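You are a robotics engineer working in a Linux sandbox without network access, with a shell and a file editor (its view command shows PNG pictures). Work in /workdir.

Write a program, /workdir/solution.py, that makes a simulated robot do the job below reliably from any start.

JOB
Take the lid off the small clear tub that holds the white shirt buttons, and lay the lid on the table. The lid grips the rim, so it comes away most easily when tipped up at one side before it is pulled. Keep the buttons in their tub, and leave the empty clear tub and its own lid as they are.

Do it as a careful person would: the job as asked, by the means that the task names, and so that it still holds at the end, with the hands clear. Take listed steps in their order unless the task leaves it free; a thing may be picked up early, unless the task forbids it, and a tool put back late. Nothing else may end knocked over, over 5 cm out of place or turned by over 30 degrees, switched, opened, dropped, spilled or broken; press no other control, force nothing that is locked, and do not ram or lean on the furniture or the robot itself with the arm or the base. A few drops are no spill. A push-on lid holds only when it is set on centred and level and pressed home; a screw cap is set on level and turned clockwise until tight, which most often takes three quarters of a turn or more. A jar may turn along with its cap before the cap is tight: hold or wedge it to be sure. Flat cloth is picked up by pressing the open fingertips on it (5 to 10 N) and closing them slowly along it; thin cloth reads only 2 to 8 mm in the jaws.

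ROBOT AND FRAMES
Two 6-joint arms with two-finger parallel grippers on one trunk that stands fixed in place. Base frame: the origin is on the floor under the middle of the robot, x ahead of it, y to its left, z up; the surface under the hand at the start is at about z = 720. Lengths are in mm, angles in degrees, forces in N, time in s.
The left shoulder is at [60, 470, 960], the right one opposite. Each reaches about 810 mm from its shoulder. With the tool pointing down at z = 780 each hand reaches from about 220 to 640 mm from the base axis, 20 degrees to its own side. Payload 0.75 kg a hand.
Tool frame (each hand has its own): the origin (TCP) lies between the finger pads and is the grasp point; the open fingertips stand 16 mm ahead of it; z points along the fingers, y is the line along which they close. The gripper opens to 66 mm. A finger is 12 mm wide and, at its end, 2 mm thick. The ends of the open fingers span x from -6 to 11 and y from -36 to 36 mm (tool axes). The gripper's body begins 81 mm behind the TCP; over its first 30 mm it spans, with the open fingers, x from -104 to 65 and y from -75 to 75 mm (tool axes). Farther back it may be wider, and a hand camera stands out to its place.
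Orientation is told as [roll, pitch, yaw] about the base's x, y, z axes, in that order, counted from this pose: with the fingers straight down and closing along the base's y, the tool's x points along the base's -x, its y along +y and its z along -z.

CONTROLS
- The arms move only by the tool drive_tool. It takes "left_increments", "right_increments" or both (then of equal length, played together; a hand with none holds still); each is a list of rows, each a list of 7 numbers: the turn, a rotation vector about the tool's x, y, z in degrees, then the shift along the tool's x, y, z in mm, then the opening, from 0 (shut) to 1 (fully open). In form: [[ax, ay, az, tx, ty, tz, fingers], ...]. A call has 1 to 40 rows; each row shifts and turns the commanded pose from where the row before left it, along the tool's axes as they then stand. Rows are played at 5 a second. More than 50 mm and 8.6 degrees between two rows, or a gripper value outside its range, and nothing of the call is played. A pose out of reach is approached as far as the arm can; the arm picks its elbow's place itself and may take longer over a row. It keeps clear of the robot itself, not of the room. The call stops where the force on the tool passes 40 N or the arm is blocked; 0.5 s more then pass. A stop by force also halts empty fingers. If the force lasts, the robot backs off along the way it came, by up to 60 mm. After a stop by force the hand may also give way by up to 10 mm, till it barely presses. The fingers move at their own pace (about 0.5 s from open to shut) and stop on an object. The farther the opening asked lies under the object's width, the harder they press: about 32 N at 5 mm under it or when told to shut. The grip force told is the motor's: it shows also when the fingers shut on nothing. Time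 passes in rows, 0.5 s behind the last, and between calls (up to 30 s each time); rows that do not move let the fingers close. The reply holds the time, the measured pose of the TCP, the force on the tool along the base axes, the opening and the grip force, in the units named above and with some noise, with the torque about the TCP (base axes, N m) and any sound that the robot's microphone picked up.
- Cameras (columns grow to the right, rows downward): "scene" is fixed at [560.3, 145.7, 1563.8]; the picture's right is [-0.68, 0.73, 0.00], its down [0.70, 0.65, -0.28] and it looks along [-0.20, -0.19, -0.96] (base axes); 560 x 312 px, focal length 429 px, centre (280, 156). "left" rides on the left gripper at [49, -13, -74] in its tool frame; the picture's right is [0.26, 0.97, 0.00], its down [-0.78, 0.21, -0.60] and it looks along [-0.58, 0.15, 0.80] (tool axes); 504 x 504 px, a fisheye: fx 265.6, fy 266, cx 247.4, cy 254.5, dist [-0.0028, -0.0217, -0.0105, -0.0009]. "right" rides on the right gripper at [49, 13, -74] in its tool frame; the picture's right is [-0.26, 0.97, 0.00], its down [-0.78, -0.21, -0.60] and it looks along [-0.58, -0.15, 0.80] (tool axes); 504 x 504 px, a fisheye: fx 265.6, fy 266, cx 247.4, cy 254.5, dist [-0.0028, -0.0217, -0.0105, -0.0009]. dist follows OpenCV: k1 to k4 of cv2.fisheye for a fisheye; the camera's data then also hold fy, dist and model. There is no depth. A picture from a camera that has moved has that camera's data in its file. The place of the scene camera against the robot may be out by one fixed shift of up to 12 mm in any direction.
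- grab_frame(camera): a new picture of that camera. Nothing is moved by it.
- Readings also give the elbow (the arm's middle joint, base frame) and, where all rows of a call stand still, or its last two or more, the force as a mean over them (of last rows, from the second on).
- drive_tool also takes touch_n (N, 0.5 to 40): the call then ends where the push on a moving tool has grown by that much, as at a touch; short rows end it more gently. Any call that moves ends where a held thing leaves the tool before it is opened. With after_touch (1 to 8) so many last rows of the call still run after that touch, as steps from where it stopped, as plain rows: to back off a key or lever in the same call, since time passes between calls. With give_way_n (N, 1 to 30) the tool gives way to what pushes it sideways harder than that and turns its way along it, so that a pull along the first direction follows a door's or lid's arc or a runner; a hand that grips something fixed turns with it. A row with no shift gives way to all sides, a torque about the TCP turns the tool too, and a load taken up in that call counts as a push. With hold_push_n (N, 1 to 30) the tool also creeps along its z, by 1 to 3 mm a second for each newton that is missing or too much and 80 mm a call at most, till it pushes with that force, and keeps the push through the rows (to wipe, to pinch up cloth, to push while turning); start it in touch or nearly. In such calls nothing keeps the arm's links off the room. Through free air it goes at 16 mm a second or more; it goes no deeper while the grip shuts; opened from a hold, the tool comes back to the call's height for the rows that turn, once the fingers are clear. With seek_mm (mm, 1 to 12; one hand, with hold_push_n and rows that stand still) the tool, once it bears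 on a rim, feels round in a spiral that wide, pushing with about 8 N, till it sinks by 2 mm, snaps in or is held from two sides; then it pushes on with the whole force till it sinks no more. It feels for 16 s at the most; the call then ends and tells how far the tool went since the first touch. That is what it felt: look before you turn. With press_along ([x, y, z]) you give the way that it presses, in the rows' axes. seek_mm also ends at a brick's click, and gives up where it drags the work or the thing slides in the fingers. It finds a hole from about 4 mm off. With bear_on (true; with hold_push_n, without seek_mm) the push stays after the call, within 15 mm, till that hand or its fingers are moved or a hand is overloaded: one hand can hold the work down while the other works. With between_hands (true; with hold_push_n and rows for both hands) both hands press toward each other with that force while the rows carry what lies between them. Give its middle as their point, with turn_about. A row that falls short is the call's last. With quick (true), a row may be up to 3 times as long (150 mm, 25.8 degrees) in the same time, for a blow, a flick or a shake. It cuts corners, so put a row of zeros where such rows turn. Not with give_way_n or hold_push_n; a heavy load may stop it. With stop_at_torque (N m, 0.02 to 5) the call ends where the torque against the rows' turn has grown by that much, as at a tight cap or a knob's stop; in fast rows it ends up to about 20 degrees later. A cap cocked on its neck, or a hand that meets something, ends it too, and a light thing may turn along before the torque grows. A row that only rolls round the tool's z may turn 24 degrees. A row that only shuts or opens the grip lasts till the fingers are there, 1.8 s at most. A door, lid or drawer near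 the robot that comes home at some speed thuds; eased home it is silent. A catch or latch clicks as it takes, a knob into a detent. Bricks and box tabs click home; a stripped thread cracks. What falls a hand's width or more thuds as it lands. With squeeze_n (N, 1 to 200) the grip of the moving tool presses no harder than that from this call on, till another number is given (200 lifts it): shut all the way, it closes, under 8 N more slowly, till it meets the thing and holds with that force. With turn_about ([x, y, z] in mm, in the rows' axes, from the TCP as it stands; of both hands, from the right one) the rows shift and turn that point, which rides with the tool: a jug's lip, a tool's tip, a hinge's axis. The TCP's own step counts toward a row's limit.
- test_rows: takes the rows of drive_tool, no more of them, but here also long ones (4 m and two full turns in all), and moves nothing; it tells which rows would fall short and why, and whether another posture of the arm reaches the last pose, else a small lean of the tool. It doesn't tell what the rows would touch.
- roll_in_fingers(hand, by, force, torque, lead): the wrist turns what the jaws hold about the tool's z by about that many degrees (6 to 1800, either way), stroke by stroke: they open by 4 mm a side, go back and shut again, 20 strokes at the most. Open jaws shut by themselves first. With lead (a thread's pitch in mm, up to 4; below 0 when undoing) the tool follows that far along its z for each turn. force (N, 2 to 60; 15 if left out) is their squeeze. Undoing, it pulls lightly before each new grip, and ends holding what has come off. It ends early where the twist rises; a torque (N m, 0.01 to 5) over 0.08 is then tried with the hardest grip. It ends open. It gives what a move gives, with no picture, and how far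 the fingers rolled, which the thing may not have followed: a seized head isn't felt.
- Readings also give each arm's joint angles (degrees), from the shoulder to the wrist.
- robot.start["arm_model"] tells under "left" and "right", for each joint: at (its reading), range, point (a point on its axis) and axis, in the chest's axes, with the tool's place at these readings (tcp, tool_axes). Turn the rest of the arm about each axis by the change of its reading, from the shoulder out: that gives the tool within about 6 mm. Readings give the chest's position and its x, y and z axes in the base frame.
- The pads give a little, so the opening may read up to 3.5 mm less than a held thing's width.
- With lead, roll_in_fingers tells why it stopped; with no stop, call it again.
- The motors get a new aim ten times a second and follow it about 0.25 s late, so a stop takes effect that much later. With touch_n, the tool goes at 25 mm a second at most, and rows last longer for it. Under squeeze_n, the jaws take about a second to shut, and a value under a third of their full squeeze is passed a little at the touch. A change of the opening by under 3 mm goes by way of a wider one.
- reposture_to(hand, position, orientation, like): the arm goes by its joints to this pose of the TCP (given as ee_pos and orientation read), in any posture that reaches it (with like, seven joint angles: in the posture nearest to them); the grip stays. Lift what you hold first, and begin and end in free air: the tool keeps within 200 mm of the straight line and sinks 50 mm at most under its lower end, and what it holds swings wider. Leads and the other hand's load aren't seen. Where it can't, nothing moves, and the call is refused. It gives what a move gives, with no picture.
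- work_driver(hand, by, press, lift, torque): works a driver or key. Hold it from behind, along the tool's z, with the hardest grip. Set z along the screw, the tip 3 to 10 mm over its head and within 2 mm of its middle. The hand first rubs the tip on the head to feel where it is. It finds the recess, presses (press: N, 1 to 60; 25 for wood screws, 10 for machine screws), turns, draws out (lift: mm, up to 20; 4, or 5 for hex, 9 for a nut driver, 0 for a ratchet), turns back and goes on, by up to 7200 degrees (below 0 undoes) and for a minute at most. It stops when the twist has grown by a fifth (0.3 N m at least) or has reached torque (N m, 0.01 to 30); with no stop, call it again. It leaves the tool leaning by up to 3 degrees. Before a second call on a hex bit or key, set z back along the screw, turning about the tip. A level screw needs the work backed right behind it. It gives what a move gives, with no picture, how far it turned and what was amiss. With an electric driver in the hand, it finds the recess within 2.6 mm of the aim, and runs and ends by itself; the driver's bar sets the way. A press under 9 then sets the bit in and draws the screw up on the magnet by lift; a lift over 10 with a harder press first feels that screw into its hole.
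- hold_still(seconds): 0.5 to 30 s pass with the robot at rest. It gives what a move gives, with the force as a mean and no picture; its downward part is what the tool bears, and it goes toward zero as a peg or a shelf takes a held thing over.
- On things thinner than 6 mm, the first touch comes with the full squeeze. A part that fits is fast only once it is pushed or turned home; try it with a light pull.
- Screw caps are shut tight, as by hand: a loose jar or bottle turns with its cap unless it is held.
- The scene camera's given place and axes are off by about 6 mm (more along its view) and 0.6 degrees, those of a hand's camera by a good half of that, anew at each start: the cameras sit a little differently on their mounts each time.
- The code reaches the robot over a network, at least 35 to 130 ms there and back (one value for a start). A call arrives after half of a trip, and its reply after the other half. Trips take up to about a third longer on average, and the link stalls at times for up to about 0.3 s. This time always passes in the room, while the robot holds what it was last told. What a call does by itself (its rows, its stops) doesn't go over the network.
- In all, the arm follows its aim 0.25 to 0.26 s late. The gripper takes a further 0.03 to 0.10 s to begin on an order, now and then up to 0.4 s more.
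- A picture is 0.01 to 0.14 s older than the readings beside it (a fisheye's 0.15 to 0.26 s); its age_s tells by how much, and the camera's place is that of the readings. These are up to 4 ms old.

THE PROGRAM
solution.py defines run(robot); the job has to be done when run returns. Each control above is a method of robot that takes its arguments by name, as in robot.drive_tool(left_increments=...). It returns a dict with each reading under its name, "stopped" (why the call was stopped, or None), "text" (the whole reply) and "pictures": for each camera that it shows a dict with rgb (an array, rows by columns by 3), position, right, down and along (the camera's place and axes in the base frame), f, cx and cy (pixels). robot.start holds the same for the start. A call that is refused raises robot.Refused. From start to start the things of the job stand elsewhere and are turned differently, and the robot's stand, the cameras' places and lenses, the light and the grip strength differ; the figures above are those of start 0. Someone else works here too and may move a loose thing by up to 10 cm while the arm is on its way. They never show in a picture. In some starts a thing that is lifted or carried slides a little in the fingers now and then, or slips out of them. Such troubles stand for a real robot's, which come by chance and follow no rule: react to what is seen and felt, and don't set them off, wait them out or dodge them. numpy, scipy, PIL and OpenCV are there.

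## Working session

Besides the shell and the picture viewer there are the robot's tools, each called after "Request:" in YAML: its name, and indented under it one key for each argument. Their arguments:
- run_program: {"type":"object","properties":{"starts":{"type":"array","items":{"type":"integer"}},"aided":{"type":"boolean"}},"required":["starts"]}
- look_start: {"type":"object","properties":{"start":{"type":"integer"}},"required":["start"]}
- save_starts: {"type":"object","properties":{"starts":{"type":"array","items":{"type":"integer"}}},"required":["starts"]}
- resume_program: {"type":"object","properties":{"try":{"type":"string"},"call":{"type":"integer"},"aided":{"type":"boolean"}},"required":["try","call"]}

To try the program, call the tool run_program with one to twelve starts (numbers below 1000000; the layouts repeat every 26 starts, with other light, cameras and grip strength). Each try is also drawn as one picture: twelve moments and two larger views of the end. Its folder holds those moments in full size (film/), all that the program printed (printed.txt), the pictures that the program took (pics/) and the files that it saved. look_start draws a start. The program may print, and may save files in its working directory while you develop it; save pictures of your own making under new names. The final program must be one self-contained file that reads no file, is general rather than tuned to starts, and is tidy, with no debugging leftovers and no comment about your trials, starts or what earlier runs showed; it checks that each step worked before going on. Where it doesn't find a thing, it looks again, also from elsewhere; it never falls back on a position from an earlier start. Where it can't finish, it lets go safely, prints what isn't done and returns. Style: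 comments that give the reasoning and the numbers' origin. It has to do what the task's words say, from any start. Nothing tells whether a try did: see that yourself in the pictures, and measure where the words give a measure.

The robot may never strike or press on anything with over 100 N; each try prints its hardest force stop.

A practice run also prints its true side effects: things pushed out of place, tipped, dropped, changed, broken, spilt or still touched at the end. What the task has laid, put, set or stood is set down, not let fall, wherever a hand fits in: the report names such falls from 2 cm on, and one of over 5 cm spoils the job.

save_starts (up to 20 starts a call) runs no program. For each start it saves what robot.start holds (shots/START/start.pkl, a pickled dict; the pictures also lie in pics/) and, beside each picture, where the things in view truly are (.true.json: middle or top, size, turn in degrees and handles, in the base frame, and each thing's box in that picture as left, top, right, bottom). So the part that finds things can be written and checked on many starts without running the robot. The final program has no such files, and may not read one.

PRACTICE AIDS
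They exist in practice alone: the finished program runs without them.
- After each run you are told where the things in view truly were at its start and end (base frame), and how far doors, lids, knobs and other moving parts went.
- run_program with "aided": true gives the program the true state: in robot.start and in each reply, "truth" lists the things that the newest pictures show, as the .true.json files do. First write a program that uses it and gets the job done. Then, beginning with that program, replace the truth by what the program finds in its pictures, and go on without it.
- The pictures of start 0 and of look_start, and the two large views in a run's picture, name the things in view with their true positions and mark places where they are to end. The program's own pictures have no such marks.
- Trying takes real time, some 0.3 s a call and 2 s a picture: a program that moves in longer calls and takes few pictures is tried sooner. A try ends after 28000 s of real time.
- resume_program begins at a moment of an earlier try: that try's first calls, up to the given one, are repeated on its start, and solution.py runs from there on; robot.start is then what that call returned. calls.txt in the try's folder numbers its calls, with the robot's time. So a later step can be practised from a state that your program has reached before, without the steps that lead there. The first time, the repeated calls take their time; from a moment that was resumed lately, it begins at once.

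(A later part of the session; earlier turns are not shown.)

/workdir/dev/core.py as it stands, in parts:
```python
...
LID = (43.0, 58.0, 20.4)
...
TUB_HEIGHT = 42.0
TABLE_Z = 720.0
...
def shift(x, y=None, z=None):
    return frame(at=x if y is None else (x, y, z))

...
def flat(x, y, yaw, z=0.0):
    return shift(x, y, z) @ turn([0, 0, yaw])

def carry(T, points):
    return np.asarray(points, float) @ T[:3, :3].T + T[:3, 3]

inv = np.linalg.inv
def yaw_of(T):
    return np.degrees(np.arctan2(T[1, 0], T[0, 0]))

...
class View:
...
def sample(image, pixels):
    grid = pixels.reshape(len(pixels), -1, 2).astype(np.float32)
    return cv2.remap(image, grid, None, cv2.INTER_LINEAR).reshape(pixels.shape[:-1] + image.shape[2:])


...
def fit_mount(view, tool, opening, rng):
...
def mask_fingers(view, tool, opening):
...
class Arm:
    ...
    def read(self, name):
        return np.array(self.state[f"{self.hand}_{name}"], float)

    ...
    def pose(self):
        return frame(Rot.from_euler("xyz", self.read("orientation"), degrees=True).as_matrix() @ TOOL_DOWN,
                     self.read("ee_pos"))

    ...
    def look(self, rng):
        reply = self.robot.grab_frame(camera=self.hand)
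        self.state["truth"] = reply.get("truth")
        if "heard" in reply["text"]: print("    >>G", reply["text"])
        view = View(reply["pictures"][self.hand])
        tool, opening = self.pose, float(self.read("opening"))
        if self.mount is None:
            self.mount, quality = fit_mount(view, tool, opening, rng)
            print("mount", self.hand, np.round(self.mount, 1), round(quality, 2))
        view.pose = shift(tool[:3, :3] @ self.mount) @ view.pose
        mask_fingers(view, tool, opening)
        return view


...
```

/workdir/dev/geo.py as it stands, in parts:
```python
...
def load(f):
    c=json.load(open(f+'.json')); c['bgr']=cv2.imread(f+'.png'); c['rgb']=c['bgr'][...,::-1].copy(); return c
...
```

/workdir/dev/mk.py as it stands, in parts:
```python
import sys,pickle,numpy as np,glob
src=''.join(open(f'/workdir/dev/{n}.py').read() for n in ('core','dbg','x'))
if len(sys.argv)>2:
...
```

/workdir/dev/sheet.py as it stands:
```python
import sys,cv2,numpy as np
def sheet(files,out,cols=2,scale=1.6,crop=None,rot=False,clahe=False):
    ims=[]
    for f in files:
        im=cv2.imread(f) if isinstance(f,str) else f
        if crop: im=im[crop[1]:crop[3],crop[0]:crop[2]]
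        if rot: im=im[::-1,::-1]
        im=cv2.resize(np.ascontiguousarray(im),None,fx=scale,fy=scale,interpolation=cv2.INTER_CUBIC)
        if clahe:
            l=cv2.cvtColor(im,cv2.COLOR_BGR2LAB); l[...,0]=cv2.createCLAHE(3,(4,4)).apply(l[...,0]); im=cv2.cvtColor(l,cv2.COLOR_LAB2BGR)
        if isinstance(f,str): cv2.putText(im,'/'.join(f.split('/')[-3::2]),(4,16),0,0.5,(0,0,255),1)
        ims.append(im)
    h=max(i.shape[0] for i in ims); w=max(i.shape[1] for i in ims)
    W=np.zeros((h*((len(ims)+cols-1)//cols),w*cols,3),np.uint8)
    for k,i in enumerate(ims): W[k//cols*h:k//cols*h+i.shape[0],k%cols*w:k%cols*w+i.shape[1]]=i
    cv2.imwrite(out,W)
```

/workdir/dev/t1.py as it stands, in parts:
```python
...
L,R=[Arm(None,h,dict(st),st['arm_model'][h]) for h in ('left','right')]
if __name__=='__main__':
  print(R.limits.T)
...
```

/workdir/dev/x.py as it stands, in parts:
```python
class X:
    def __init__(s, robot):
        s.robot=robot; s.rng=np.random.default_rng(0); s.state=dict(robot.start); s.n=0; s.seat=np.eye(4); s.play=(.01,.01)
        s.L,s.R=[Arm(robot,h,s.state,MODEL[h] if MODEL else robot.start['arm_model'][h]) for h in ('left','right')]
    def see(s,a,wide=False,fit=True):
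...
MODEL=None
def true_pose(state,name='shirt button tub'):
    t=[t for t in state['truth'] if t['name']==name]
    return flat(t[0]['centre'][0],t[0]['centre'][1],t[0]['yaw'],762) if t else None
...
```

View /workdir/pics/a.png

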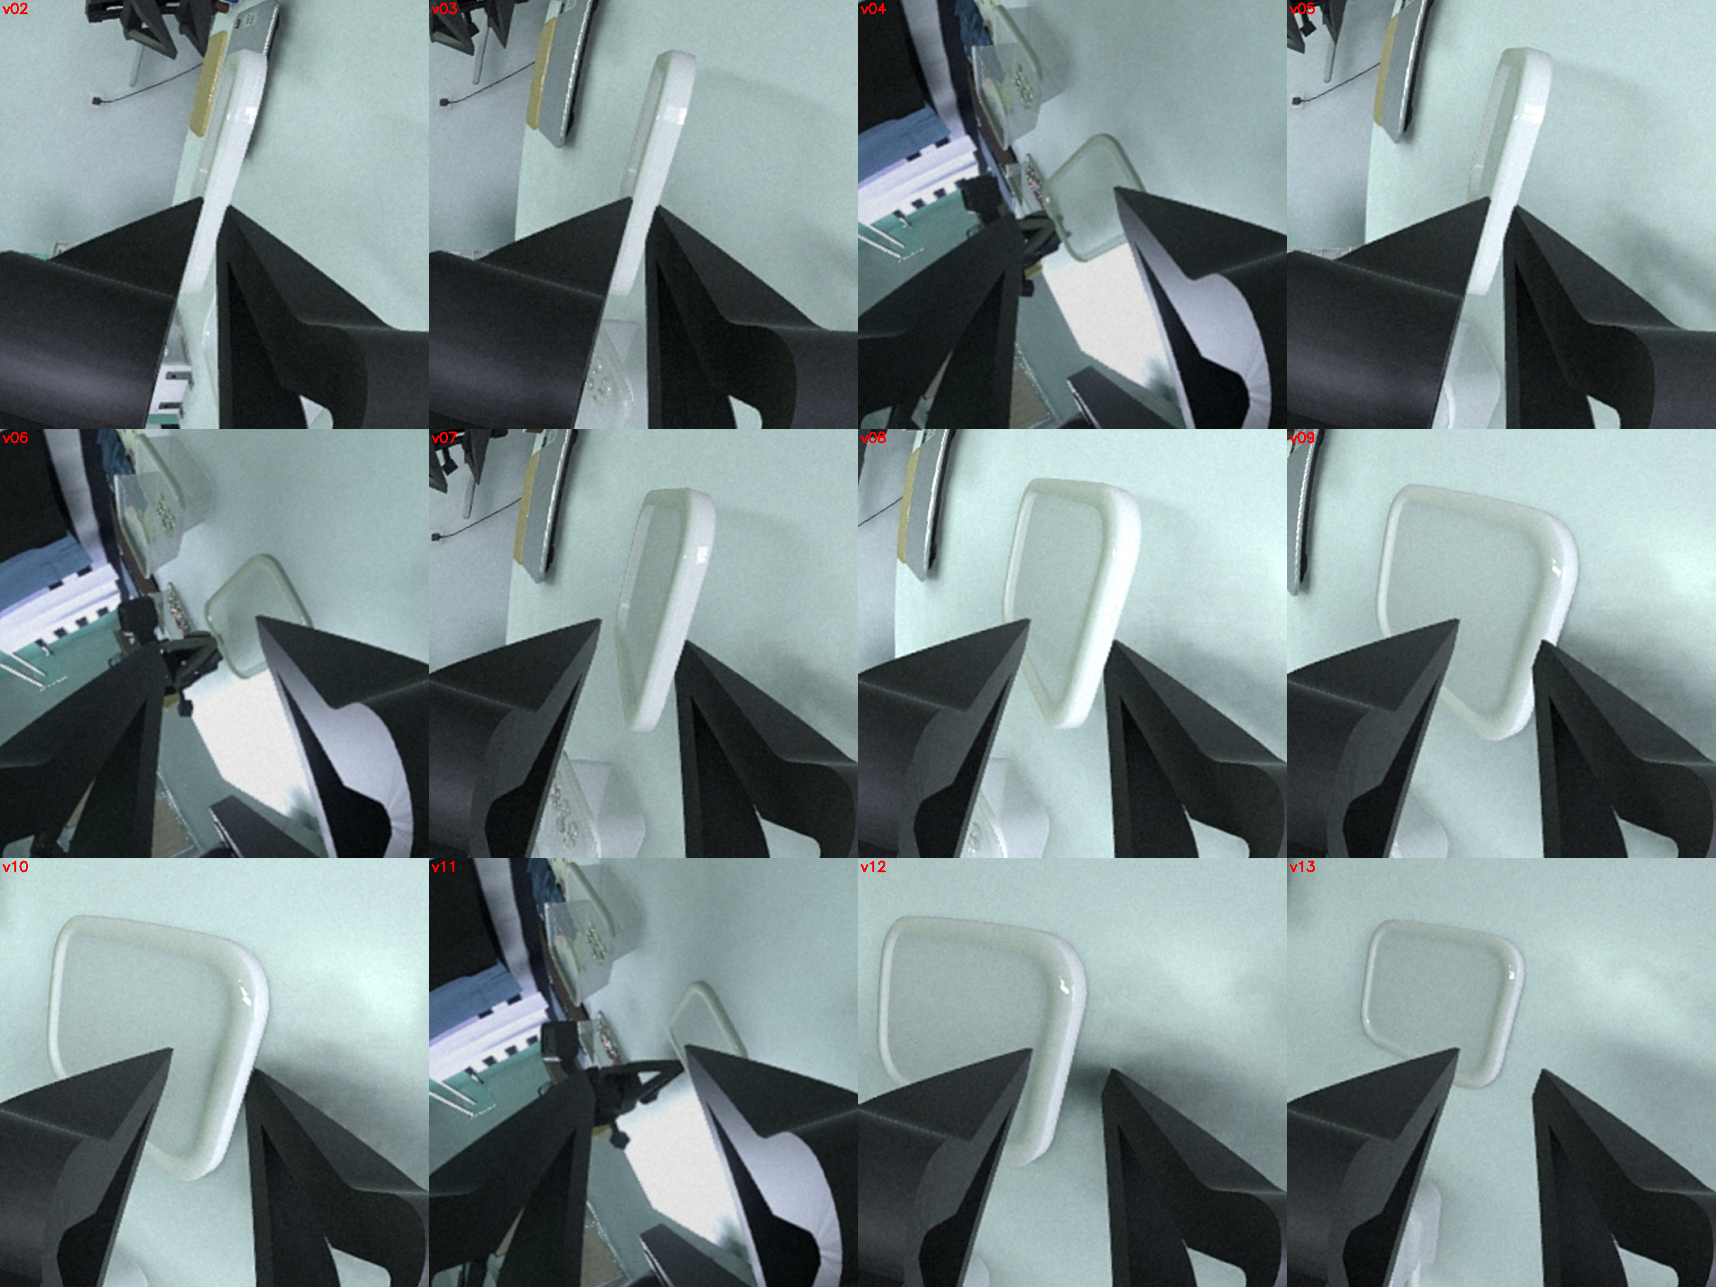

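```bash
cd /workdir && nproc && cat > dev/find.py <<'E'

from scipy.ndimage import maximum_filter
CELL = 2.0
MAP = np.stack(np.meshgrid(np.arange(180, 780, CELL), np.arange(-400, 480, CELL), indexing="ij"), -1)
YAWS = np.arange(-90, 90, 5)


def top_view(view, plane, grid=MAP):
    points = carry(plane, np.dstack([grid, np.zeros(grid.shape[:2])]))
    pixels = view.pixels(points)
    seen = cv2.erode(sample(view.usable, pixels), np.ones((3, 3))) > 0.99
    return sample(cv2.GaussianBlur(view.rgb, None, 0.7), pixels), seen


def edge_field(colour, seen, soft=2.5):
    gx, gy = np.gradient(colour, axis=(0, 1))
    doubled = ((gx + 1j * gy) ** 2).mean(-1)
    return seen * doubled / (np.abs(doubled) + soft ** 2)


def rim_template(yaw):
    reach = np.arange(-72, 72.1, CELL)
    at = (reach[:, None] + 1j * reach) * np.exp(-1j * np.radians(yaw))
    a, b, r = LID
    out = np.sign(at.real) * np.maximum(np.abs(at.real) - a + r, 0) + 1j * np.sign(at.imag) * np.maximum(np.abs(at.imag) - b + r, 0)
    weight = np.exp(-0.5 * ((np.abs(out) - r + 2.5) / 2.5) ** 2)
    return weight / weight.sum() * np.exp(2j * (np.angle(out) + np.radians(yaw)))


def rim_scores(field):
    return np.array([cv2.filter2D(field.real, -1, t.real, borderType=cv2.BORDER_CONSTANT)
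                     + cv2.filter2D(field.imag, -1, t.imag, borderType=cv2.BORDER_CONSTANT) for t in map(rim_template, YAWS)])
E
cat > dev/t3.py <<'E'
import pickle,json,sys,time
for n in ('core','dbg','find'): exec(open(f'/workdir/dev/{n}.py').read())
from multiprocessing import Pool
cv2.setNumThreads(1)
def views(k):
    s=pickle.load(open(f'/workdir/shots/{k}/start.pkl','rb')); V={}
    for c,p in s['pictures'].items():
        v=View(p)
        if c!='scene':
            a=Arm(None,c,s,s['arm_model'][c]); m,q=fit_mount(v,a.pose,66,np.random.default_rng(0)); v.pose=shift(a.pose[:3,:3]@m)@v.pose; mask_fingers(v,a.pose,66)
        V[c]=v
    d=json.load(open(f'/workdir/shots/{k}/pics/000_scene.true.json')); d=d if isinstance(d,list) else d['things']
    return V,np.array([t for t in d if t['name']=='shirt button tub'][0]['centre'])
def one(k):
    V,c=views(k); out=f'{k:2d} '; near=np.linalg.norm(MAP-c[:2],axis=-1)<45; far=np.linalg.norm(MAP-c[:2],axis=-1)>70; tot=0
    for n in ('scene','left','right','all'):
        if n!='all':
            S=rim_scores(edge_field(*top_view(V[n],shift(0,0,803))))
            tot=tot+(S if n=='scene' else maximum_filter(S,(3,31,31),mode='wrap'))
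        else: S=tot
        i=np.unravel_index((S*near).argmax(),S.shape)
        out+=f"| {n[0]} {S[i]:.2f}/{(S*far).max():.2f} {(MAP[i[1:]]-c[:2]).astype(int)!s:9} {YAWS[i[0]]:3d} "
    return out
if __name__=='__main__':
    print('\n'.join(Pool().map(one,range(40))))
E
export OMP_NUM_THREADS=1 OPENBLAS_NUM_THREADS=1; time python3 dev/t3.py
```

```text
2
 0 | s 0.61/0.45 [-6 21]     0 | l 0.06/0.39 [-6 43]   -20 | r 0.24/0.50 [18 -7]   -85 | a 0.87/0.84 [-6 21]     0 
 1 | s 0.65/0.42 [14 -7]     0 | l 0.05/0.35 [-34  27] -25 | r 0.01/0.44 [ 32 -31]  45 | a 0.68/0.80 [14 -7]     0 
 2 | s 0.65/0.50 [-8  3]     0 | l 0.04/0.39 [30 33]     0 | r 0.02/0.37 [ 38 -23]  30 | a 0.69/0.90 [-8  1]     0 
 3 | s 0.51/0.46 [ -2 -15]   0 | l 0.17/0.47 [-16  41]  75 | r 0.23/0.44 [20 -1]   -85 | a 0.79/0.85 [ -2 -15]   0 
 4 | s 0.60/0.41 [-4 -3]     0 | l 0.21/0.47 [  6 -15]   5 | r 0.12/0.46 [-14  41]  -5 | a 0.89/0.84 [-4 -3]     0 
 5 | s 0.61/0.38 [-10   3]   0 | l 0.32/0.37 [-12  15]   0 | r 0.13/0.46 [-18 -23] -80 | a 1.05/0.90 [-10   3]   0 
 6 | s 0.55/0.43 [-8 -9]     0 | l 0.39/0.55 [-6 -1]     0 | r 0.08/0.40 [44 -5]    65 | a 0.97/0.95 [-8 -9]     0 
 7 | s 0.59/0.41 [ 8 -7]     0 | l 0.15/0.38 [ 2 27]    75 | r 0.32/0.53 [-32 -15]  85 | a 1.01/0.88 [ 8 -7]     0 
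 8 | s 0.65/0.48 [-14   3]   0 | l 0.31/0.34 [12  3]     5 | r 0.25/0.47 [-28  -9] -85 | a 1.18/0.77 [-14   3]   0 
 9 | s 0.55/0.41 [-20   7]   0 | l 0.03/0.39 [-32  31] -20 | r 0.13/0.39 [-18 -41] -75 | a 0.69/0.76 [-20   7]   0 
10 | s 0.65/0.44 [-6 -9]     0 | l 0.12/0.39 [-44   5]  20 | r 0.01/0.43 [ 22 -39]  70 | a 0.70/0.76 [-6 -9]     0 
11 | s 0.44/0.53 [-2 -9]     0 | l 0.29/0.38 [14  1]     5 | r 0.13/0.53 [-10  43]   0 | a 0.79/0.83 [-2 -7]     0 
12 | s 0.55/0.50 [16 -3]   -90 | l 0.10/0.40 [-30  27]  75 | r 0.04/0.39 [-42  -9]  85 | a 0.66/1.05 [18 -3]   -90 
13 | s 0.66/0.50 [-2 11]     0 | l 0.25/0.36 [-2 33]   -90 | r 0.06/0.43 [44 -9]    75 | a 0.88/0.83 [-2 11]     0 
14 | s 0.59/0.44 [-8 15]     0 | l 0.28/0.52 [  4 -19]   5 | r 0.06/0.47 [ 38 -23]  15 | a 0.88/0.87 [-8 13]     0 
15 | s 0.60/0.39 [0 3]       0 | l 0.29/0.36 [6 3]       5 | r 0.24/0.43 [-28  -1] -85 | a 1.10/0.73 [0 3]       0 
16 | s 0.50/0.46 [ -8 -15]   0 | l 0.14/0.38 [-20  35]  70 | r 0.01/0.40 [-30  21]  60 | a 0.60/0.78 [ -8 -15]   0 
17 | s 0.58/0.34 [-4 -3]     0 | l 0.20/0.47 [  2 -17]   0 | r 0.25/0.38 [-8 -7]   -80 | a 0.98/0.64 [-4 -3]     0 
18 | s 0.64/0.53 [-14  -1]   0 | l 0.31/0.52 [16 13]     0 | r 0.36/0.60 [-34 -27]  85 | a 1.28/0.83 [-14  -1]   0 
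19 | s 0.54/0.48 [-18   3]   0 | l 0.04/0.39 [34 23]   -30 | r 0.21/0.41 [-6  7]   -80 | a 0.73/0.86 [-18   3]   0 
20 | s 0.57/0.49 [-12  -3]   0 | l 0.13/0.37 [-12 -27]  10 | r 0.28/0.40 [ -4 -37]  85 | a 0.96/0.91 [-12  -3]   0 
21 | s 0.53/0.52 [ -8 -15]   0 | l 0.21/0.41 [ 0 23]    85 | r 0.29/0.40 [24 -1]   -85 | a 0.93/1.24 [ -8 -15]   0 
22 | s 0.64/0.48 [20  9]     0 | l 0.28/0.37 [-10  -9]   0 | r 0.07/0.45 [-38 -23]  80 | a 0.92/0.97 [20  9]     0 
23 | s 0.59/0.50 [-14  -5]   0 | l 0.31/0.39 [4 5]       0 | r 0.28/0.42 [ 6 -3]   -85 | a 1.14/0.87 [14 -3]   -90 
24 | s 0.50/0.47 [-8 -5]     0 | l 0.32/0.35 [ 4 19]   -90 | r 0.19/0.43 [  6 -17] -75 | a 0.95/0.74 [-8 -5]     0 
25 | s 0.63/0.45 [2 3]       0 | l 0.24/0.36 [-12  11]  85 | r 0.43/0.38 [  6 -21]   0 | a 1.29/0.98 [2 3]       0 
26 | s 0.47/0.41 [-2  7]     0 | l 0.07/0.35 [10 43]    65 | r 0.24/0.50 [  0 -11] -90 | a 0.76/0.80 [-2  7]     0 
27 | s 0.68/0.40 [ -4 -13]   0 | l 0.19/0.39 [-22   5]  10 | r 0.23/0.44 [-8 -9]   -85 | a 1.03/0.64 [ -4 -13]   0 
28 | s 0.58/0.44 [ -6 -15]   0 | l 0.02/0.36 [30 33]     0 | r 0.03/0.37 [ 32 -31]  20 | a 0.60/0.78 [ -6 -15]   0 
29 | s 0.56/0.40 [2 1]       0 | l 0.29/0.53 [-12  43]   0 | r 0.00/0.41 [-34  29] -85 | a 0.74/0.91 [2 1]       0 
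30 | s 0.62/0.46 [ 2 -3]     0 | l 0.50/0.58 [  4 -17]   5 | r 0.04/0.51 [ 42 -15] -90 | a 1.14/0.69 [ 2 -3]     0 
31 | s 0.59/0.44 [-2  1]     0 | l 0.09/0.32 [-16 -41]   5 | r 0.01/0.50 [ 24 -37]  15 | a 0.66/0.75 [-2  1]     0 
32 | s 0.58/0.47 [-6 -9]     0 | l 0.31/0.44 [-4  1]     0 | r 0.04/0.45 [ 42 -15]  80 | a 0.89/0.84 [-6 -9]     0 
33 | s 0.45/0.52 [0 7]       0 | l 0.02/0.39 [-12  43] -25 | r 0.11/0.57 [-34 -13]  80 | a 0.49/0.85 [36 17]    85 
34 | s 0.61/0.53 [26  9]   -90 | l 0.19/0.53 [20 -9]     5 | r 0.16/0.46 [-36 -17] -75 | a 0.93/0.93 [-8  3]     0 
35 | s 0.68/0.40 [-2  7]     0 | l 0.30/0.38 [-8  9]   -90 | r 0.34/0.49 [-22 -33]  85 | a 1.31/0.88 [-2  7]     0 
36 | s 0.44/0.44 [4 1]       0 | l 0.23/0.46 [-42  -1]  15 | r 0.14/0.43 [-12 -29]  10 | a 0.69/0.87 [4 1]       0 
37 | s 0.59/0.45 [-4  1]     0 | l 0.01/0.36 [-30 -33] -75 | r 0.13/0.45 [-2 33]   -25 | a 0.64/0.64 [-4  1]     0 
38 | s 0.55/0.42 [ 0 -1]     0 | l 0.23/0.45 [-20   7]  15 | r 0.12/0.44 [-18  41] -20 | a 0.81/0.76 [-4 -1]     5 
39 | s 0.54/0.49 [ 4 -5]     0 | l 0.33/0.37 [14 11]     5 | r 0.02/0.42 [ 38 -23]  85 | a 0.88/0.84 [ 4 -5]     0 
real	0m46.680s
user	1m28.409s
sys	0m2.126s
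```

```bash
cd /workdir && cat > dev/t4.py <<'E'
exec(open('/workdir/dev/t3.py').read().split('def views')[0]); sys.path.insert(0,'dev'); from sheet import sheet
ims=[]
for k in (11,12,21,33,34,36,3,16):
    s=pickle.load(open(f'/workdir/shots/{k}/start.pkl','rb')); v=View(s['pictures']['scene'])
    c,seen=top_view(v,shift(0,0,803)); S=rim_scores(edge_field(c,seen)); im=np.ascontiguousarray(c[...,::-1].astype(np.uint8))
    for j in range(4):
        i=np.unravel_index(S.argmax(),S.shape); cv2.putText(im,f'{S[i]:.2f}',(int(i[2])-12,int(i[1])),0,.35,(0,0,255),1); S=S*(np.linalg.norm(MAP-MAP[i[1:]],axis=-1)>70)
    ims.append(im[:,:400])
sheet(ims,'pics/a.png',cols=3,scale=1.4)
E
python3 dev/t4.py
```

```text
(no output)
```

View /workdir/pics/a.png

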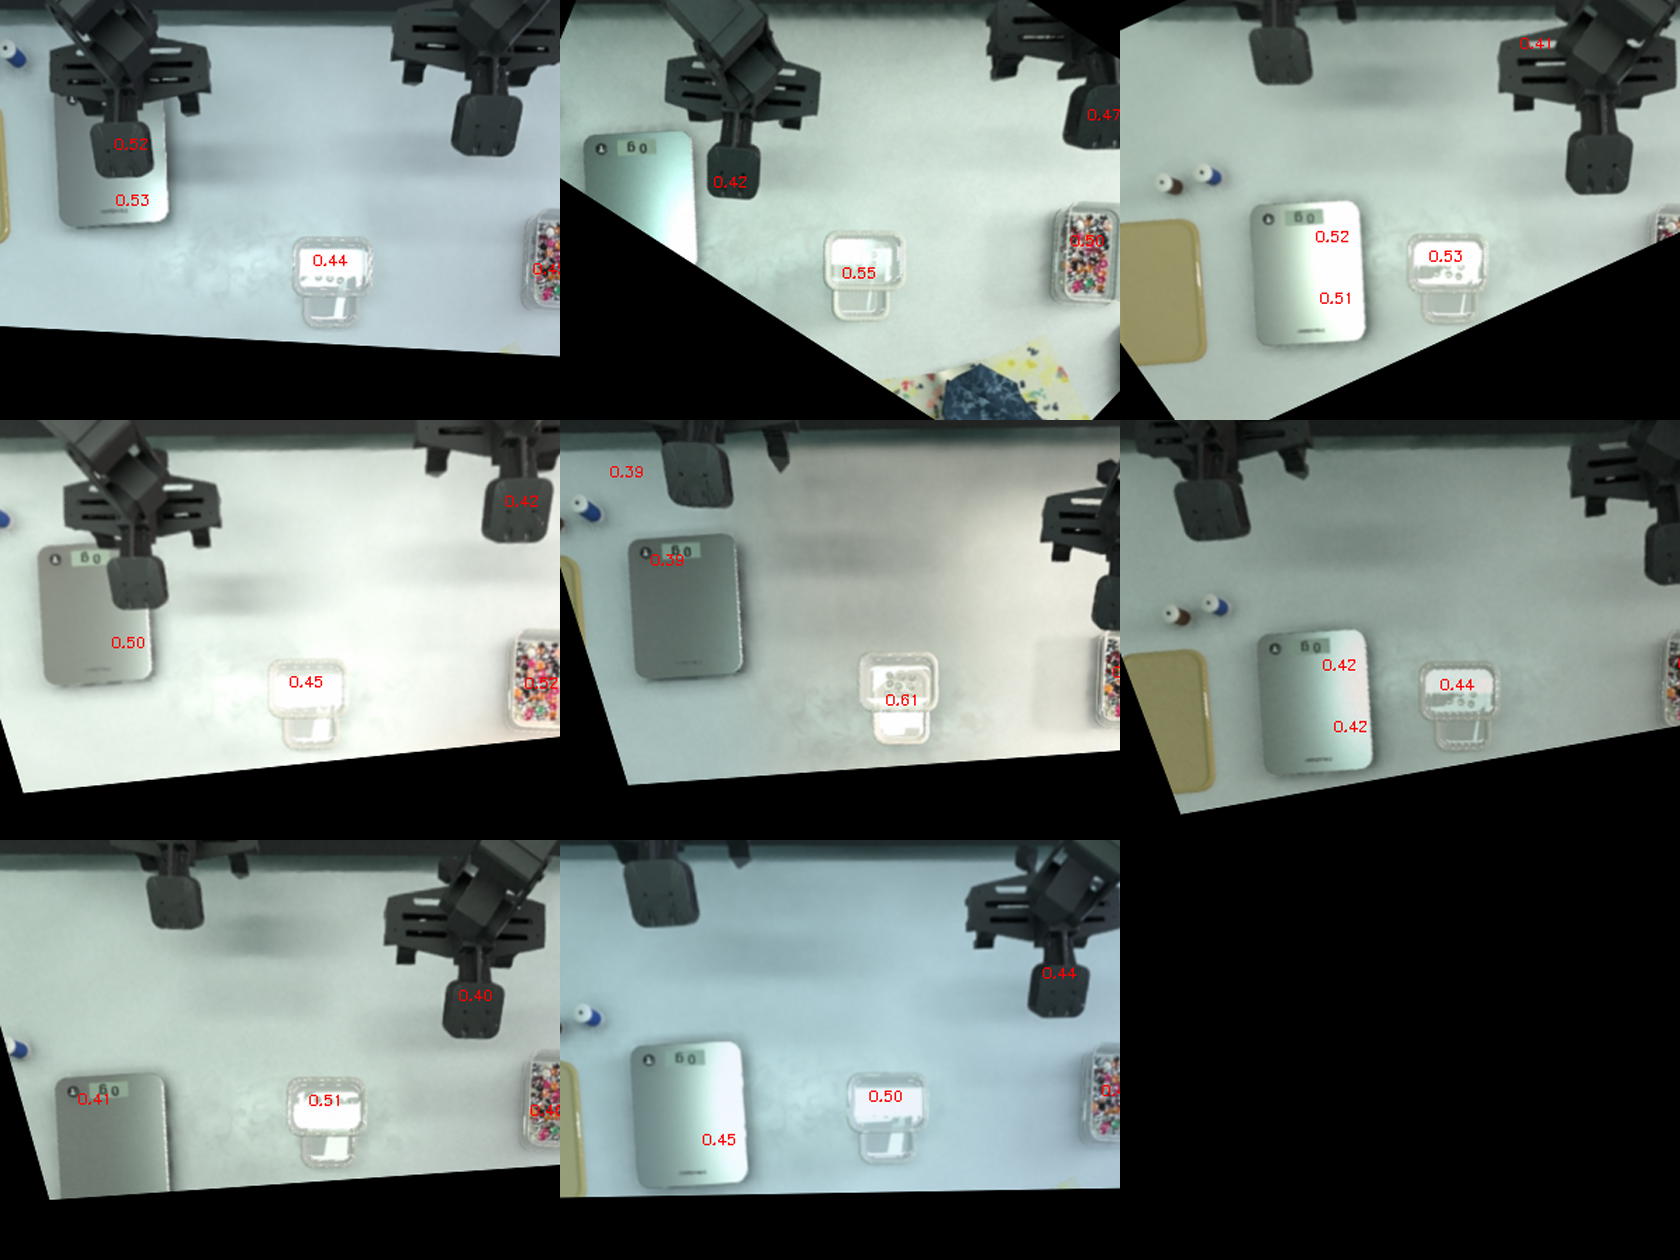

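```bash
cd /workdir && python3 - <<'E'
import json,glob
for k in range(26):
    T={}
    for f in glob.glob(f'shots/{k}/pics/*.true.json'):
        d=json.load(open(f)); d=d if isinstance(d,list) else d['things']
        for t in d: T[t['name']]=t
    c=T['shirt button tub']['centre']; s=T.get('scale')
    print(k,c[1],s and ([int(a-b) for a,b in zip(s['centre'][:2],c)],s['yaw'],s['size'] if k==0 else ''),[(n,[int(a-b) for a,b in zip(t['centre'][:2],c)],t['size'][2]) for n,t in T.items() if 'centre' in t and ' mm ' not in n and 'tub' not in n and n!='scale' and abs(t['centre'][1]-c[1])<330 and t['centre'][0]<700])
E
python3 - <<'E'
import sys,glob; sys.path.insert(0,'/workdir/dev')
from sheet import *
f=sorted(glob.glob('/workdir/runs/017_start0/film/*'))[:1]+sorted(glob.glob('/workdir/runs/020_start0/film/*'))[0:7:3]
print(cv2.imread(f[0]).shape)
sheet(f,'/workdir/pics/a.png',cols=2,scale=800/cv2.imread(f[0]).shape[1])
E
```

```text
0 79.0 None []
1 79.0 None []
2 29.0 None []
3 79.0 None []
4 79.0 ([-135, -339], -87.0, '') []
5 29.0 ([-130, -339], -87.0, '') []
6 79.0 None []
7 29.0 ([-128, -339], -87.0, '') []
8 79.0 ([-133, -339], -87.0, '') []
9 79.0 None []
10 79.0 None []
11 79.0 ([-180, -339], -87.0, '') []
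12 29.0 ([-94, -339], -87.0, '') []
13 79.0 None []
14 79.0 None []
15 79.0 ([-157, -339], -87.0, '') []
16 79.0 None []
17 79.0 None []
18 29.0 ([10, -380], -87.0, '') []
19 29.0 None []
20 29.0 None []
(400, 640, 3)Traceback (most recent call last):
  File "<stdin>", line 8, in <module>
KeyError: 'size'
```

View /workdir/pics/a.png

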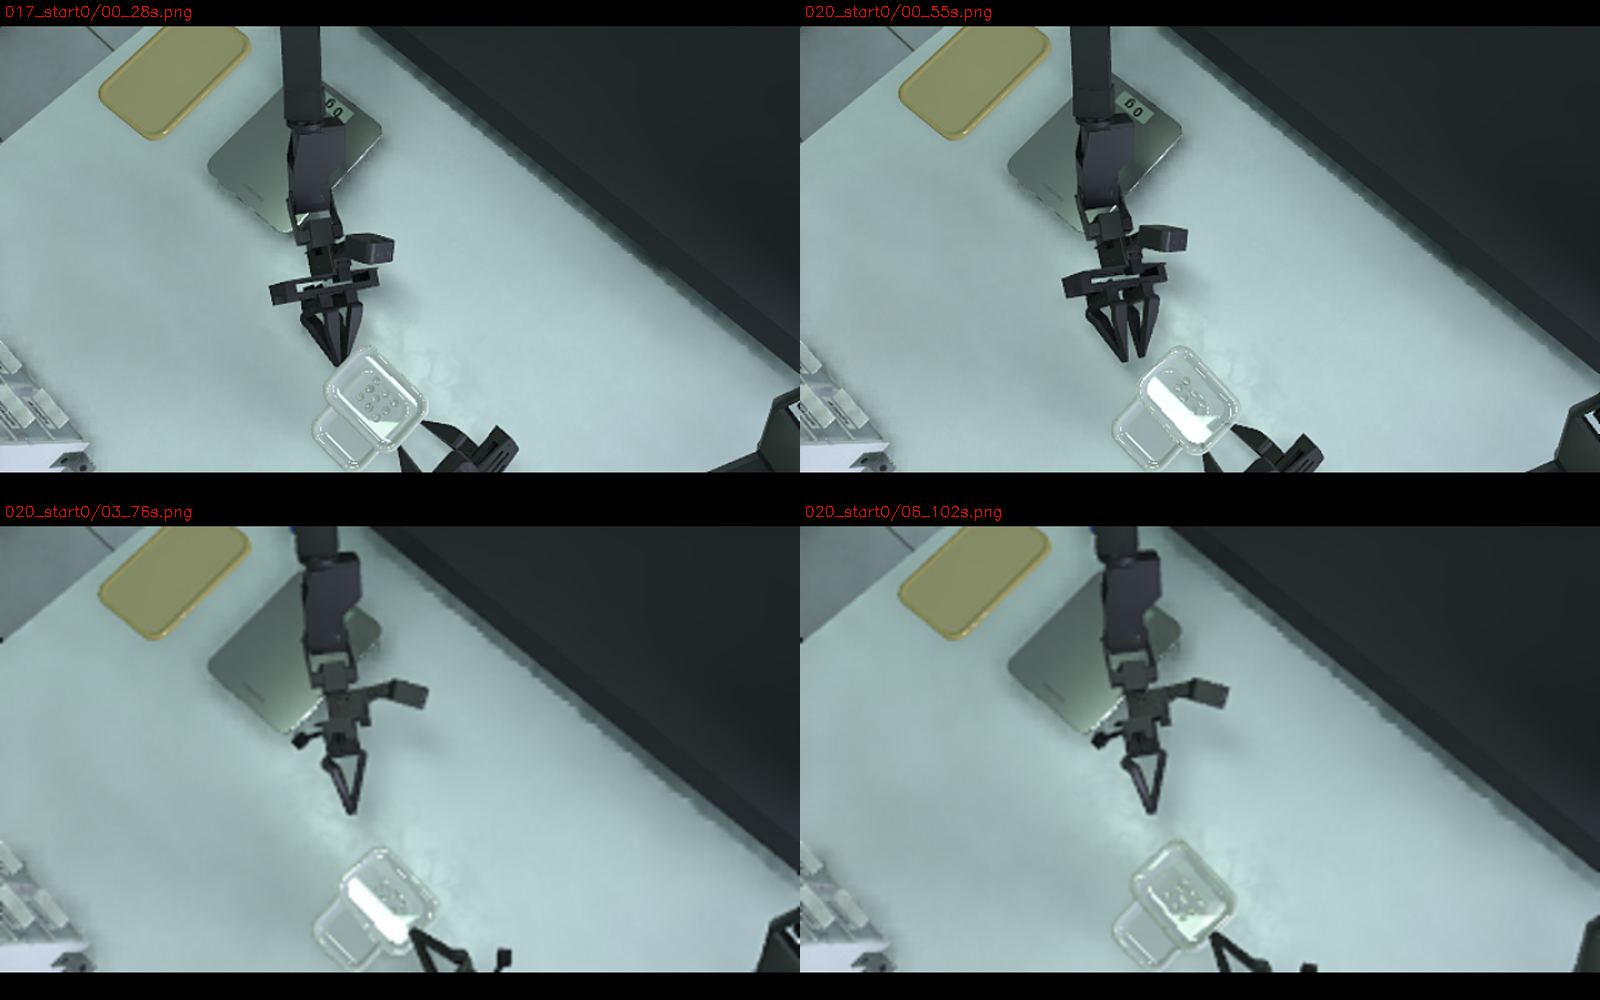

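```bash
cd /workdir && cat > dev/t4.py <<'E'
exec(open('/workdir/dev/t3.py').read().split('def views')[0]); sys.path.insert(0,'dev'); from sheet import sheet
ims=[]
G=np.stack(np.meshgrid(np.arange(-330,170,2.),np.arange(-330,400,2.),indexing='ij'),-1)
for k in range(26):
    s=pickle.load(open(f'/workdir/shots/{k}/start.pkl','rb')); v=View(s['pictures']['scene'])
    d=json.load(open(f'/workdir/shots/{k}/pics/000_scene.true.json')); d=d if isinstance(d,list) else d['things']
    t=[t for t in d if t['name']=='shirt button tub'][0]['centre']
    c,seen=top_view(v,shift(t[0],t[1],739),G); im=np.ascontiguousarray(c[...,::-1].astype(np.uint8))
    cv2.circle(im,((330-114)//2,(330-108)//2),4,(0,0,255),-1); cv2.putText(im,str(k),(150,240),0,.8,(0,0,255),2)
    ims.append(im)
    print(k,np.array(s['left_ee_pos']).astype(int),np.array(s['right_ee_pos']).astype(int),end='; ')
sheet(ims,'pics/a.png',cols=6,scale=.75)
E
python3 dev/t4.py
```

```text
0 [433 245 932] [281 -65 948]; 1 [389 227 967] [339 -97 973]; 2 [ 365  203 1018] [ 322 -146 1038]; 3 [418 219 966] [284 -52 907]; 4 [459 307 960] [ 393 -139  937]; 5 [ 327  133 1019] [ 331 -123 1026]; 6 [467 326 980] [344 -81 972]; 7 [ 373  189 1023] [339 -97 981]; 8 [369 196 968] [348 -57 988]; 9 [389 237 975] [ 342  -90 1024]; 10 [405 254 959] [ 335 -112  985]; 11 [373 187 982] [ 393 -140  940]; 12 [379 175 999] [ 399 -120  931]; 13 [ 351  226 1002] [346 -69 973]; 14 [445 307 958] [ 345  -75 1003]; 15 [369 195 951] [283 -57 943]; 16 [390 223 941] [ 334 -116 1014]; 17 [441 313 941] [349 -59 968]; 18 [ 314  162 1039] [ 338 -102  977]; 19 [365 203 968] [ 337 -106 1011]; 20 [416 242 934] [ 337 -106 1016]; 21 [ 405  211 1002] [283 -54 949]; 22 [ 330  128 1036] [ 378 -178  982]; 23 [367 199 986] [ 283  -61 1021]; 24 [372 188 946] [343 -86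 976]; 25 [ 372  191 1025] [ 284  -54 1005]; 
```

View /workdir/pics/a.png

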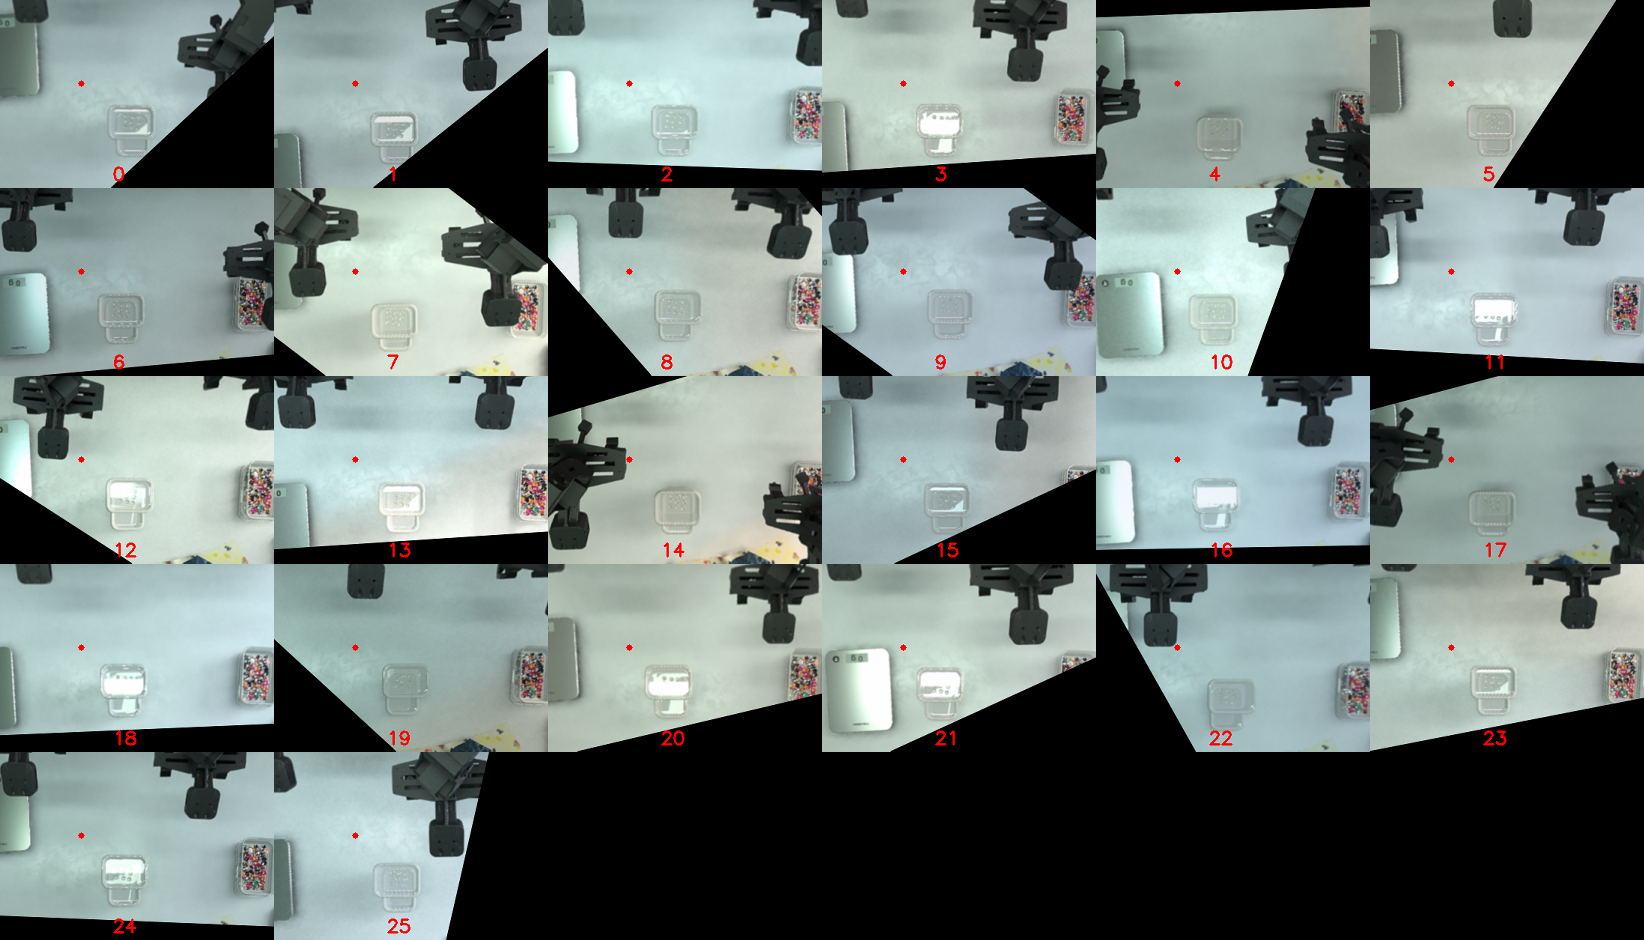

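```bash
cd /workdir && cat > dev/find.py <<'E'

CELL = 2.0
YAWS = np.arange(-90, 90, 5)


def grid(xs, ys, z=0.0):
    return np.stack(np.meshgrid(np.arange(*xs, CELL), np.arange(*ys, CELL), [z], indexing="ij"), -1)[:, :, 0]


def top_view(view, points):
    pixels = view.pixels(points)
    seen = cv2.erode(sample(view.usable, pixels), np.ones((3, 3))) > 0.99
    return sample(cv2.GaussianBlur(view.rgb, None, 0.7), pixels), seen


def edge_field(colour, seen):
    gx, gy = np.gradient(colour, axis=(0, 1))
    doubled = ((gx + 1j * gy) ** 2).mean(-1)
    return seen * doubled / (np.abs(doubled) + 2.5 ** 2)


def beyond_lid(points):
    a, b, r = LID
    out = np.sign(points[..., :2]) * np.maximum(np.abs(points[..., :2]) - [a - r, b - r], 0)
    return np.linalg.norm(out, axis=-1) - r, np.arctan2(out[..., 1], out[..., 0])


def correlate(image, kernel):
    return cv2.filter2D(image.astype(np.float32), -1, kernel.astype(np.float32), borderType=cv2.BORDER_CONSTANT)


def rim_scores(field):
    scores = []
    for yaw in YAWS:
        distance, normal = beyond_lid(carry(flat(0, 0, -yaw), grid((-72, 73), (-72, 73))))
        weight = np.exp(-0.5 * ((distance + 2) / 2.5) ** 2)
        template = weight / weight.sum() * np.exp(2j * (normal + np.radians(yaw)))
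        scores.append(correlate(field.real, template.real) + correlate(field.imag, template.imag))
    return np.array(scores)


def find_lower(view, upper):
    points = carry(upper, grid((-130, 131), (-130, 131)))
    eye = carry(inv(upper), view.pose[:3, 3])
    local = carry(inv(upper), points)
    crossing = local + (eye - local) * TUB_HEIGHT / eye[2]
    distance = beyond_lid(crossing)[0]
    scores = rim_scores(edge_field(*top_view(view, points)) * np.select([distance > 4, distance < -16], [1, INSIDE]))
    for score, yaw in zip(scores, YAWS):
        score *= beyond_lid(carry(flat(0, 0, -yaw), local))[0] < -5
    k, i, j = np.unravel_index(scores.argmax(), scores.shape)
    return upper @ flat(*local[i, j, :2], YAWS[k]), scores.max()
INSIDE=0.5

def find_stacks(view):
    points = grid((200, 780), (-400, 480), TABLE_Z + 2 * TUB_HEIGHT)
    colour, seen = top_view(view, points)
    grey = colour.mean(-1)
    dark = seen & (grey < 0.55 * np.percentile(grey[seen], 70))
    scores = rim_scores(edge_field(colour, seen & (cv2.dilate(dark.astype(np.uint8), np.ones((9, 9))) == 0)))
    found = []
    for _ in range(5):
        k, i, j = np.unravel_index(scores.argmax(), scores.shape)
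        upper = flat(*points[i, j, :2], YAWS[k], TABLE_Z + TUB_HEIGHT)
        lower, support = find_lower(view, upper)
        found.append((scores.max() + support, upper, lower))
        alike = np.abs((YAWS - YAWS[k] + 90) % 180 - 90) < 40
        scores[alike[:, None, None] & (np.linalg.norm(points - points[i, j], axis=-1) < 50)] = 0
    return sorted(found, key=lambda f: -f[0])
E
cat > dev/t3.py <<'E'
import pickle,json,sys,time
for n in ('core','dbg','find'): exec(open(f'/workdir/dev/{n}.py').read())
from multiprocessing import Pool
cv2.setNumThreads(1)
def one(k):
    s=pickle.load(open(f'/workdir/shots/{k}/start.pkl','rb')); v=View(s['pictures']['scene'])
    d=json.load(open(f'/workdir/shots/{k}/pics/000_scene.true.json')); d=d if isinstance(d,list) else d['things']
    c=np.array([t for t in d if t['name']=='shirt button tub'][0]['centre'])
    return f'{k:2d} '+' | '.join("%.2f %4d %4d %3d lo %3d %3d %3d"%(q,*(u[:2,3]-c[:2]),round(yaw_of(u)),*(inv(u)@l)[:2,3],round(yaw_of(inv(u)@l))) for q,u,l in find_stacks(v)[:3])
if __name__=='__main__':
    print('\n'.join(Pool().map(one,range(40))))
E
export OMP_NUM_THREADS=1 OPENBLAS_NUM_THREADS=1; time python3 dev/t3.py
```

```text
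 0 1.05   24   25 -90 lo   6 -32 -90 | 0.95   -6   21   0 lo  30   0 -85 | 0.59  -94 -473 -80 lo  58   9  70
 1 0.96   14   -7   0 lo  36   4 -90 | 0.93   40    3 -90 lo   8 -30 -90 | 0.65  -14    5  85 lo  -8 -32 -85
 2 1.02   22   -1 -90 lo  -4 -32 -90 | 1.02   -8    1   0 lo  36   2 -90 | 0.73  -50  323   5 lo  46  30  85
 3 0.81   -2  -15   0 lo  36   4  85 | 0.75  -18  311  85 lo  17 -35 -85 | 0.71   34   -7  85 lo  -8  36 -80
 4 0.85   -4   -3   0 lo  32   0 -90 | 0.70  -18    9 -90 lo  14  46   0 | 0.65 -210 -349 -85 lo -46 -10  80
 5 0.95   -8    5   0 lo  36   0 -90 | 0.89   18   17 -90 lo  24 -28 -90 | 0.66  -80 -333 -85 lo -48  20 -85
 6 1.00   18   -7 -90 lo   2 -26 -90 | 0.91   -8   -9   0 lo  34   0 -90 | 0.71  -44 -231 -85 lo  -2 -14   0
 7 0.91   24   -7 -90 lo   4 -14 -85 | 0.90    8   -7   0 lo  34  -2 -90 | 0.69  -10  317 -90 lo -16 -34  85
 8 1.01  -14    3   0 lo  34   4  85 | 0.91   12   -5 -90 lo -12 -28 -90 | 0.77  -14  315 -90 lo -26 -36 -90
 9 0.91    4    9 -90 lo   0 -24 -90 | 0.86  -20    5   0 lo  34   2 -90 | 0.67  -28  333 -90 lo -18  30 -90
10 1.01   -6   -7   0 lo  36   0 -90 | 0.93   18    1 -90 lo  20 -24 -90 | 0.66  -60 -241   5 lo -14  -3   0
11 0.77   32   -9 -90 lo  -1 -36  85 | 0.76  -84 -339   0 lo  -8  40  20 | 0.74   -2   -7   0 lo  38   2 -90
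12 1.00   16   -1 -90 lo  -8 -32 -90 | 0.90  -10    5   0 lo  34   2  85 | 0.80   10  311   0 lo -46  36  80
13 1.00   -4   11   0 lo  36   2 -90 | 0.99   22   15 -90 lo   6 -26 -90 | 0.74   -6  337 -90 lo   6  14  -5
14 0.91   -8   13   0 lo  20   0 -85 | 0.90   -6   13 -85 lo   0  20  85 | 0.52  -12   11  55 lo  22 -28  35
15 0.95   28    7 -90 lo   4 -30 -90 | 0.94    0    3   0 lo  32   0 -90 | 0.62  -70 -321   5 lo   0  35  10
16 0.86   28  -17 -85 lo  -4 -36  85 | 0.84   -8  -15   0 lo  34   0 -85 | 0.80   -6  315 -90 lo -18  24 -90
17 0.87   -4   -3   0 lo  22  -2 -85 | 0.77    8    1 -90 lo   6   8 -90 | 0.49   -8   -5  50 lo  26 -28  40
18 0.95  -12    1   0 lo  34   4  85 | 0.83  -10  329 -90 lo -16  24 -90 | 0.82    6  327   0 lo -46  20  85
19 0.83  -18    3   0 lo  36   0 -90 | 0.74    6   -9 -85 lo -26 -26  85 | 0.72   -4  313   0 lo -46  26  80
20 0.86  -10   -1   0 lo  36   4  85 | 0.72   28    7  85 lo -22  35 -85 | 0.69 -122 -329   5 lo -18  35 -15
21 0.88   50 -171 -85 lo  14  28  85 | 0.83  -36 -177 -85 lo  10 -34  85 | 0.77   -8  -15   0 lo  38   2 -90
22 0.98   20    9   0 lo  36   2 -90 | 0.87   48   -5 -90 lo -32 -30 -90 | 0.72  -22  321   0 lo  46   8 -85
23 1.09   12   -5 -90 lo  -2 -28 -90 | 0.96  -14   -5   0 lo  30   2 -90 | 0.67  -40  319  85 lo  18 -30 -85
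24 0.90   18   -7 -85 lo  -6 -32  85 | 0.83   -8   -1   0 lo  34   0 -90 | 0.77    8  317   0 lo -44  24  85
25 0.92   26   13 -90 lo  10 -22 -90 | 0.92    2    3   0 lo  34   0 -90 | 0.48  -54 -283 -85 lo  52  -4  85
26 0.83   -2    7   0 lo  34   0 -90 | 0.74   32   19  85 lo -27  37 -90 | 0.58  -86 -465 -85 lo -36 -45  -5
27 1.03   -4  -13   0 lo  32   2 -90 | 1.00   26   -5  85 lo -10  27 -85 | 0.53  150 -267 -85 lo  47  32  85
28 0.93   -6  -15   0 lo  38   2 -90 | 0.92   18   -9 -90 lo  10 -28 -90 | 0.61  -34  327 -90 lo   4  20   0
29 0.90   26   -7 -85 lo  -8 -28  85 | 0.86    0    1   0 lo  28  -4 -85 | 0.63  -18  307 -85 lo -34 -14  -5
30 0.94    2   -3   0 lo  34   2 -90 | 0.91   28   11 -90 lo  26 -28 -90 | 0.68  -60 -317   0 lo   4  30  15
31 0.84   -2    1   0 lo  20   4 -90 | 0.70   10   -3 -90 lo  -6 -22 -90 | 0.48   -8   -1  50 lo  26 -28  40
32 0.99   -6   -9   0 lo  34   2 -90 | 0.91   18  -13 -90 lo  -4 -30 -90 | 0.73   46 -231 -85 lo  -3  14   0
33 0.83    2  341 -90 lo -16 -36 -90 | 0.79   18  339   0 lo -48  20  85 | 0.79    2    9   0 lo  36   2 -90
34 1.06   -8    3   0 lo  32   0 -90 | 1.03   26    9 -90 lo   8 -36 -90 | 0.81   22  329  -5 lo -52  12 -90
35 1.03   22   11 -90 lo   6 -26 -90 | 0.97   -2    7   0 lo  34   0 -90 | 0.62  -78 -265 -90 lo   2 -16   0
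36 0.70  -24 -167 -85 lo  -1 -17   0 | 0.69    6    7   0 lo  36  -2 -90 | 0.61   62 -149 -85 lo  25  13   0
37 0.89   -4    3   0 lo  34   4  85 | 0.79   32    9  85 lo  -8  33 -85 | 0.59  -80 -321   0 lo  -8  36  20
38 0.93   20   -3 -90 lo  -2 -18 -90 | 0.84    0   -1   0 lo  34   2 -90 | 0.63  -46 -269 -75 lo  -2 -21  -5
39 0.87    4   -5   0 lo  32  -2 -85 | 0.69   38    1  85 lo  -6  35 -80 | 0.69  -16  323  85 lo  16  31 -90
real	0m42.664s
user	1m19.954s
sys	0m1.176s
```

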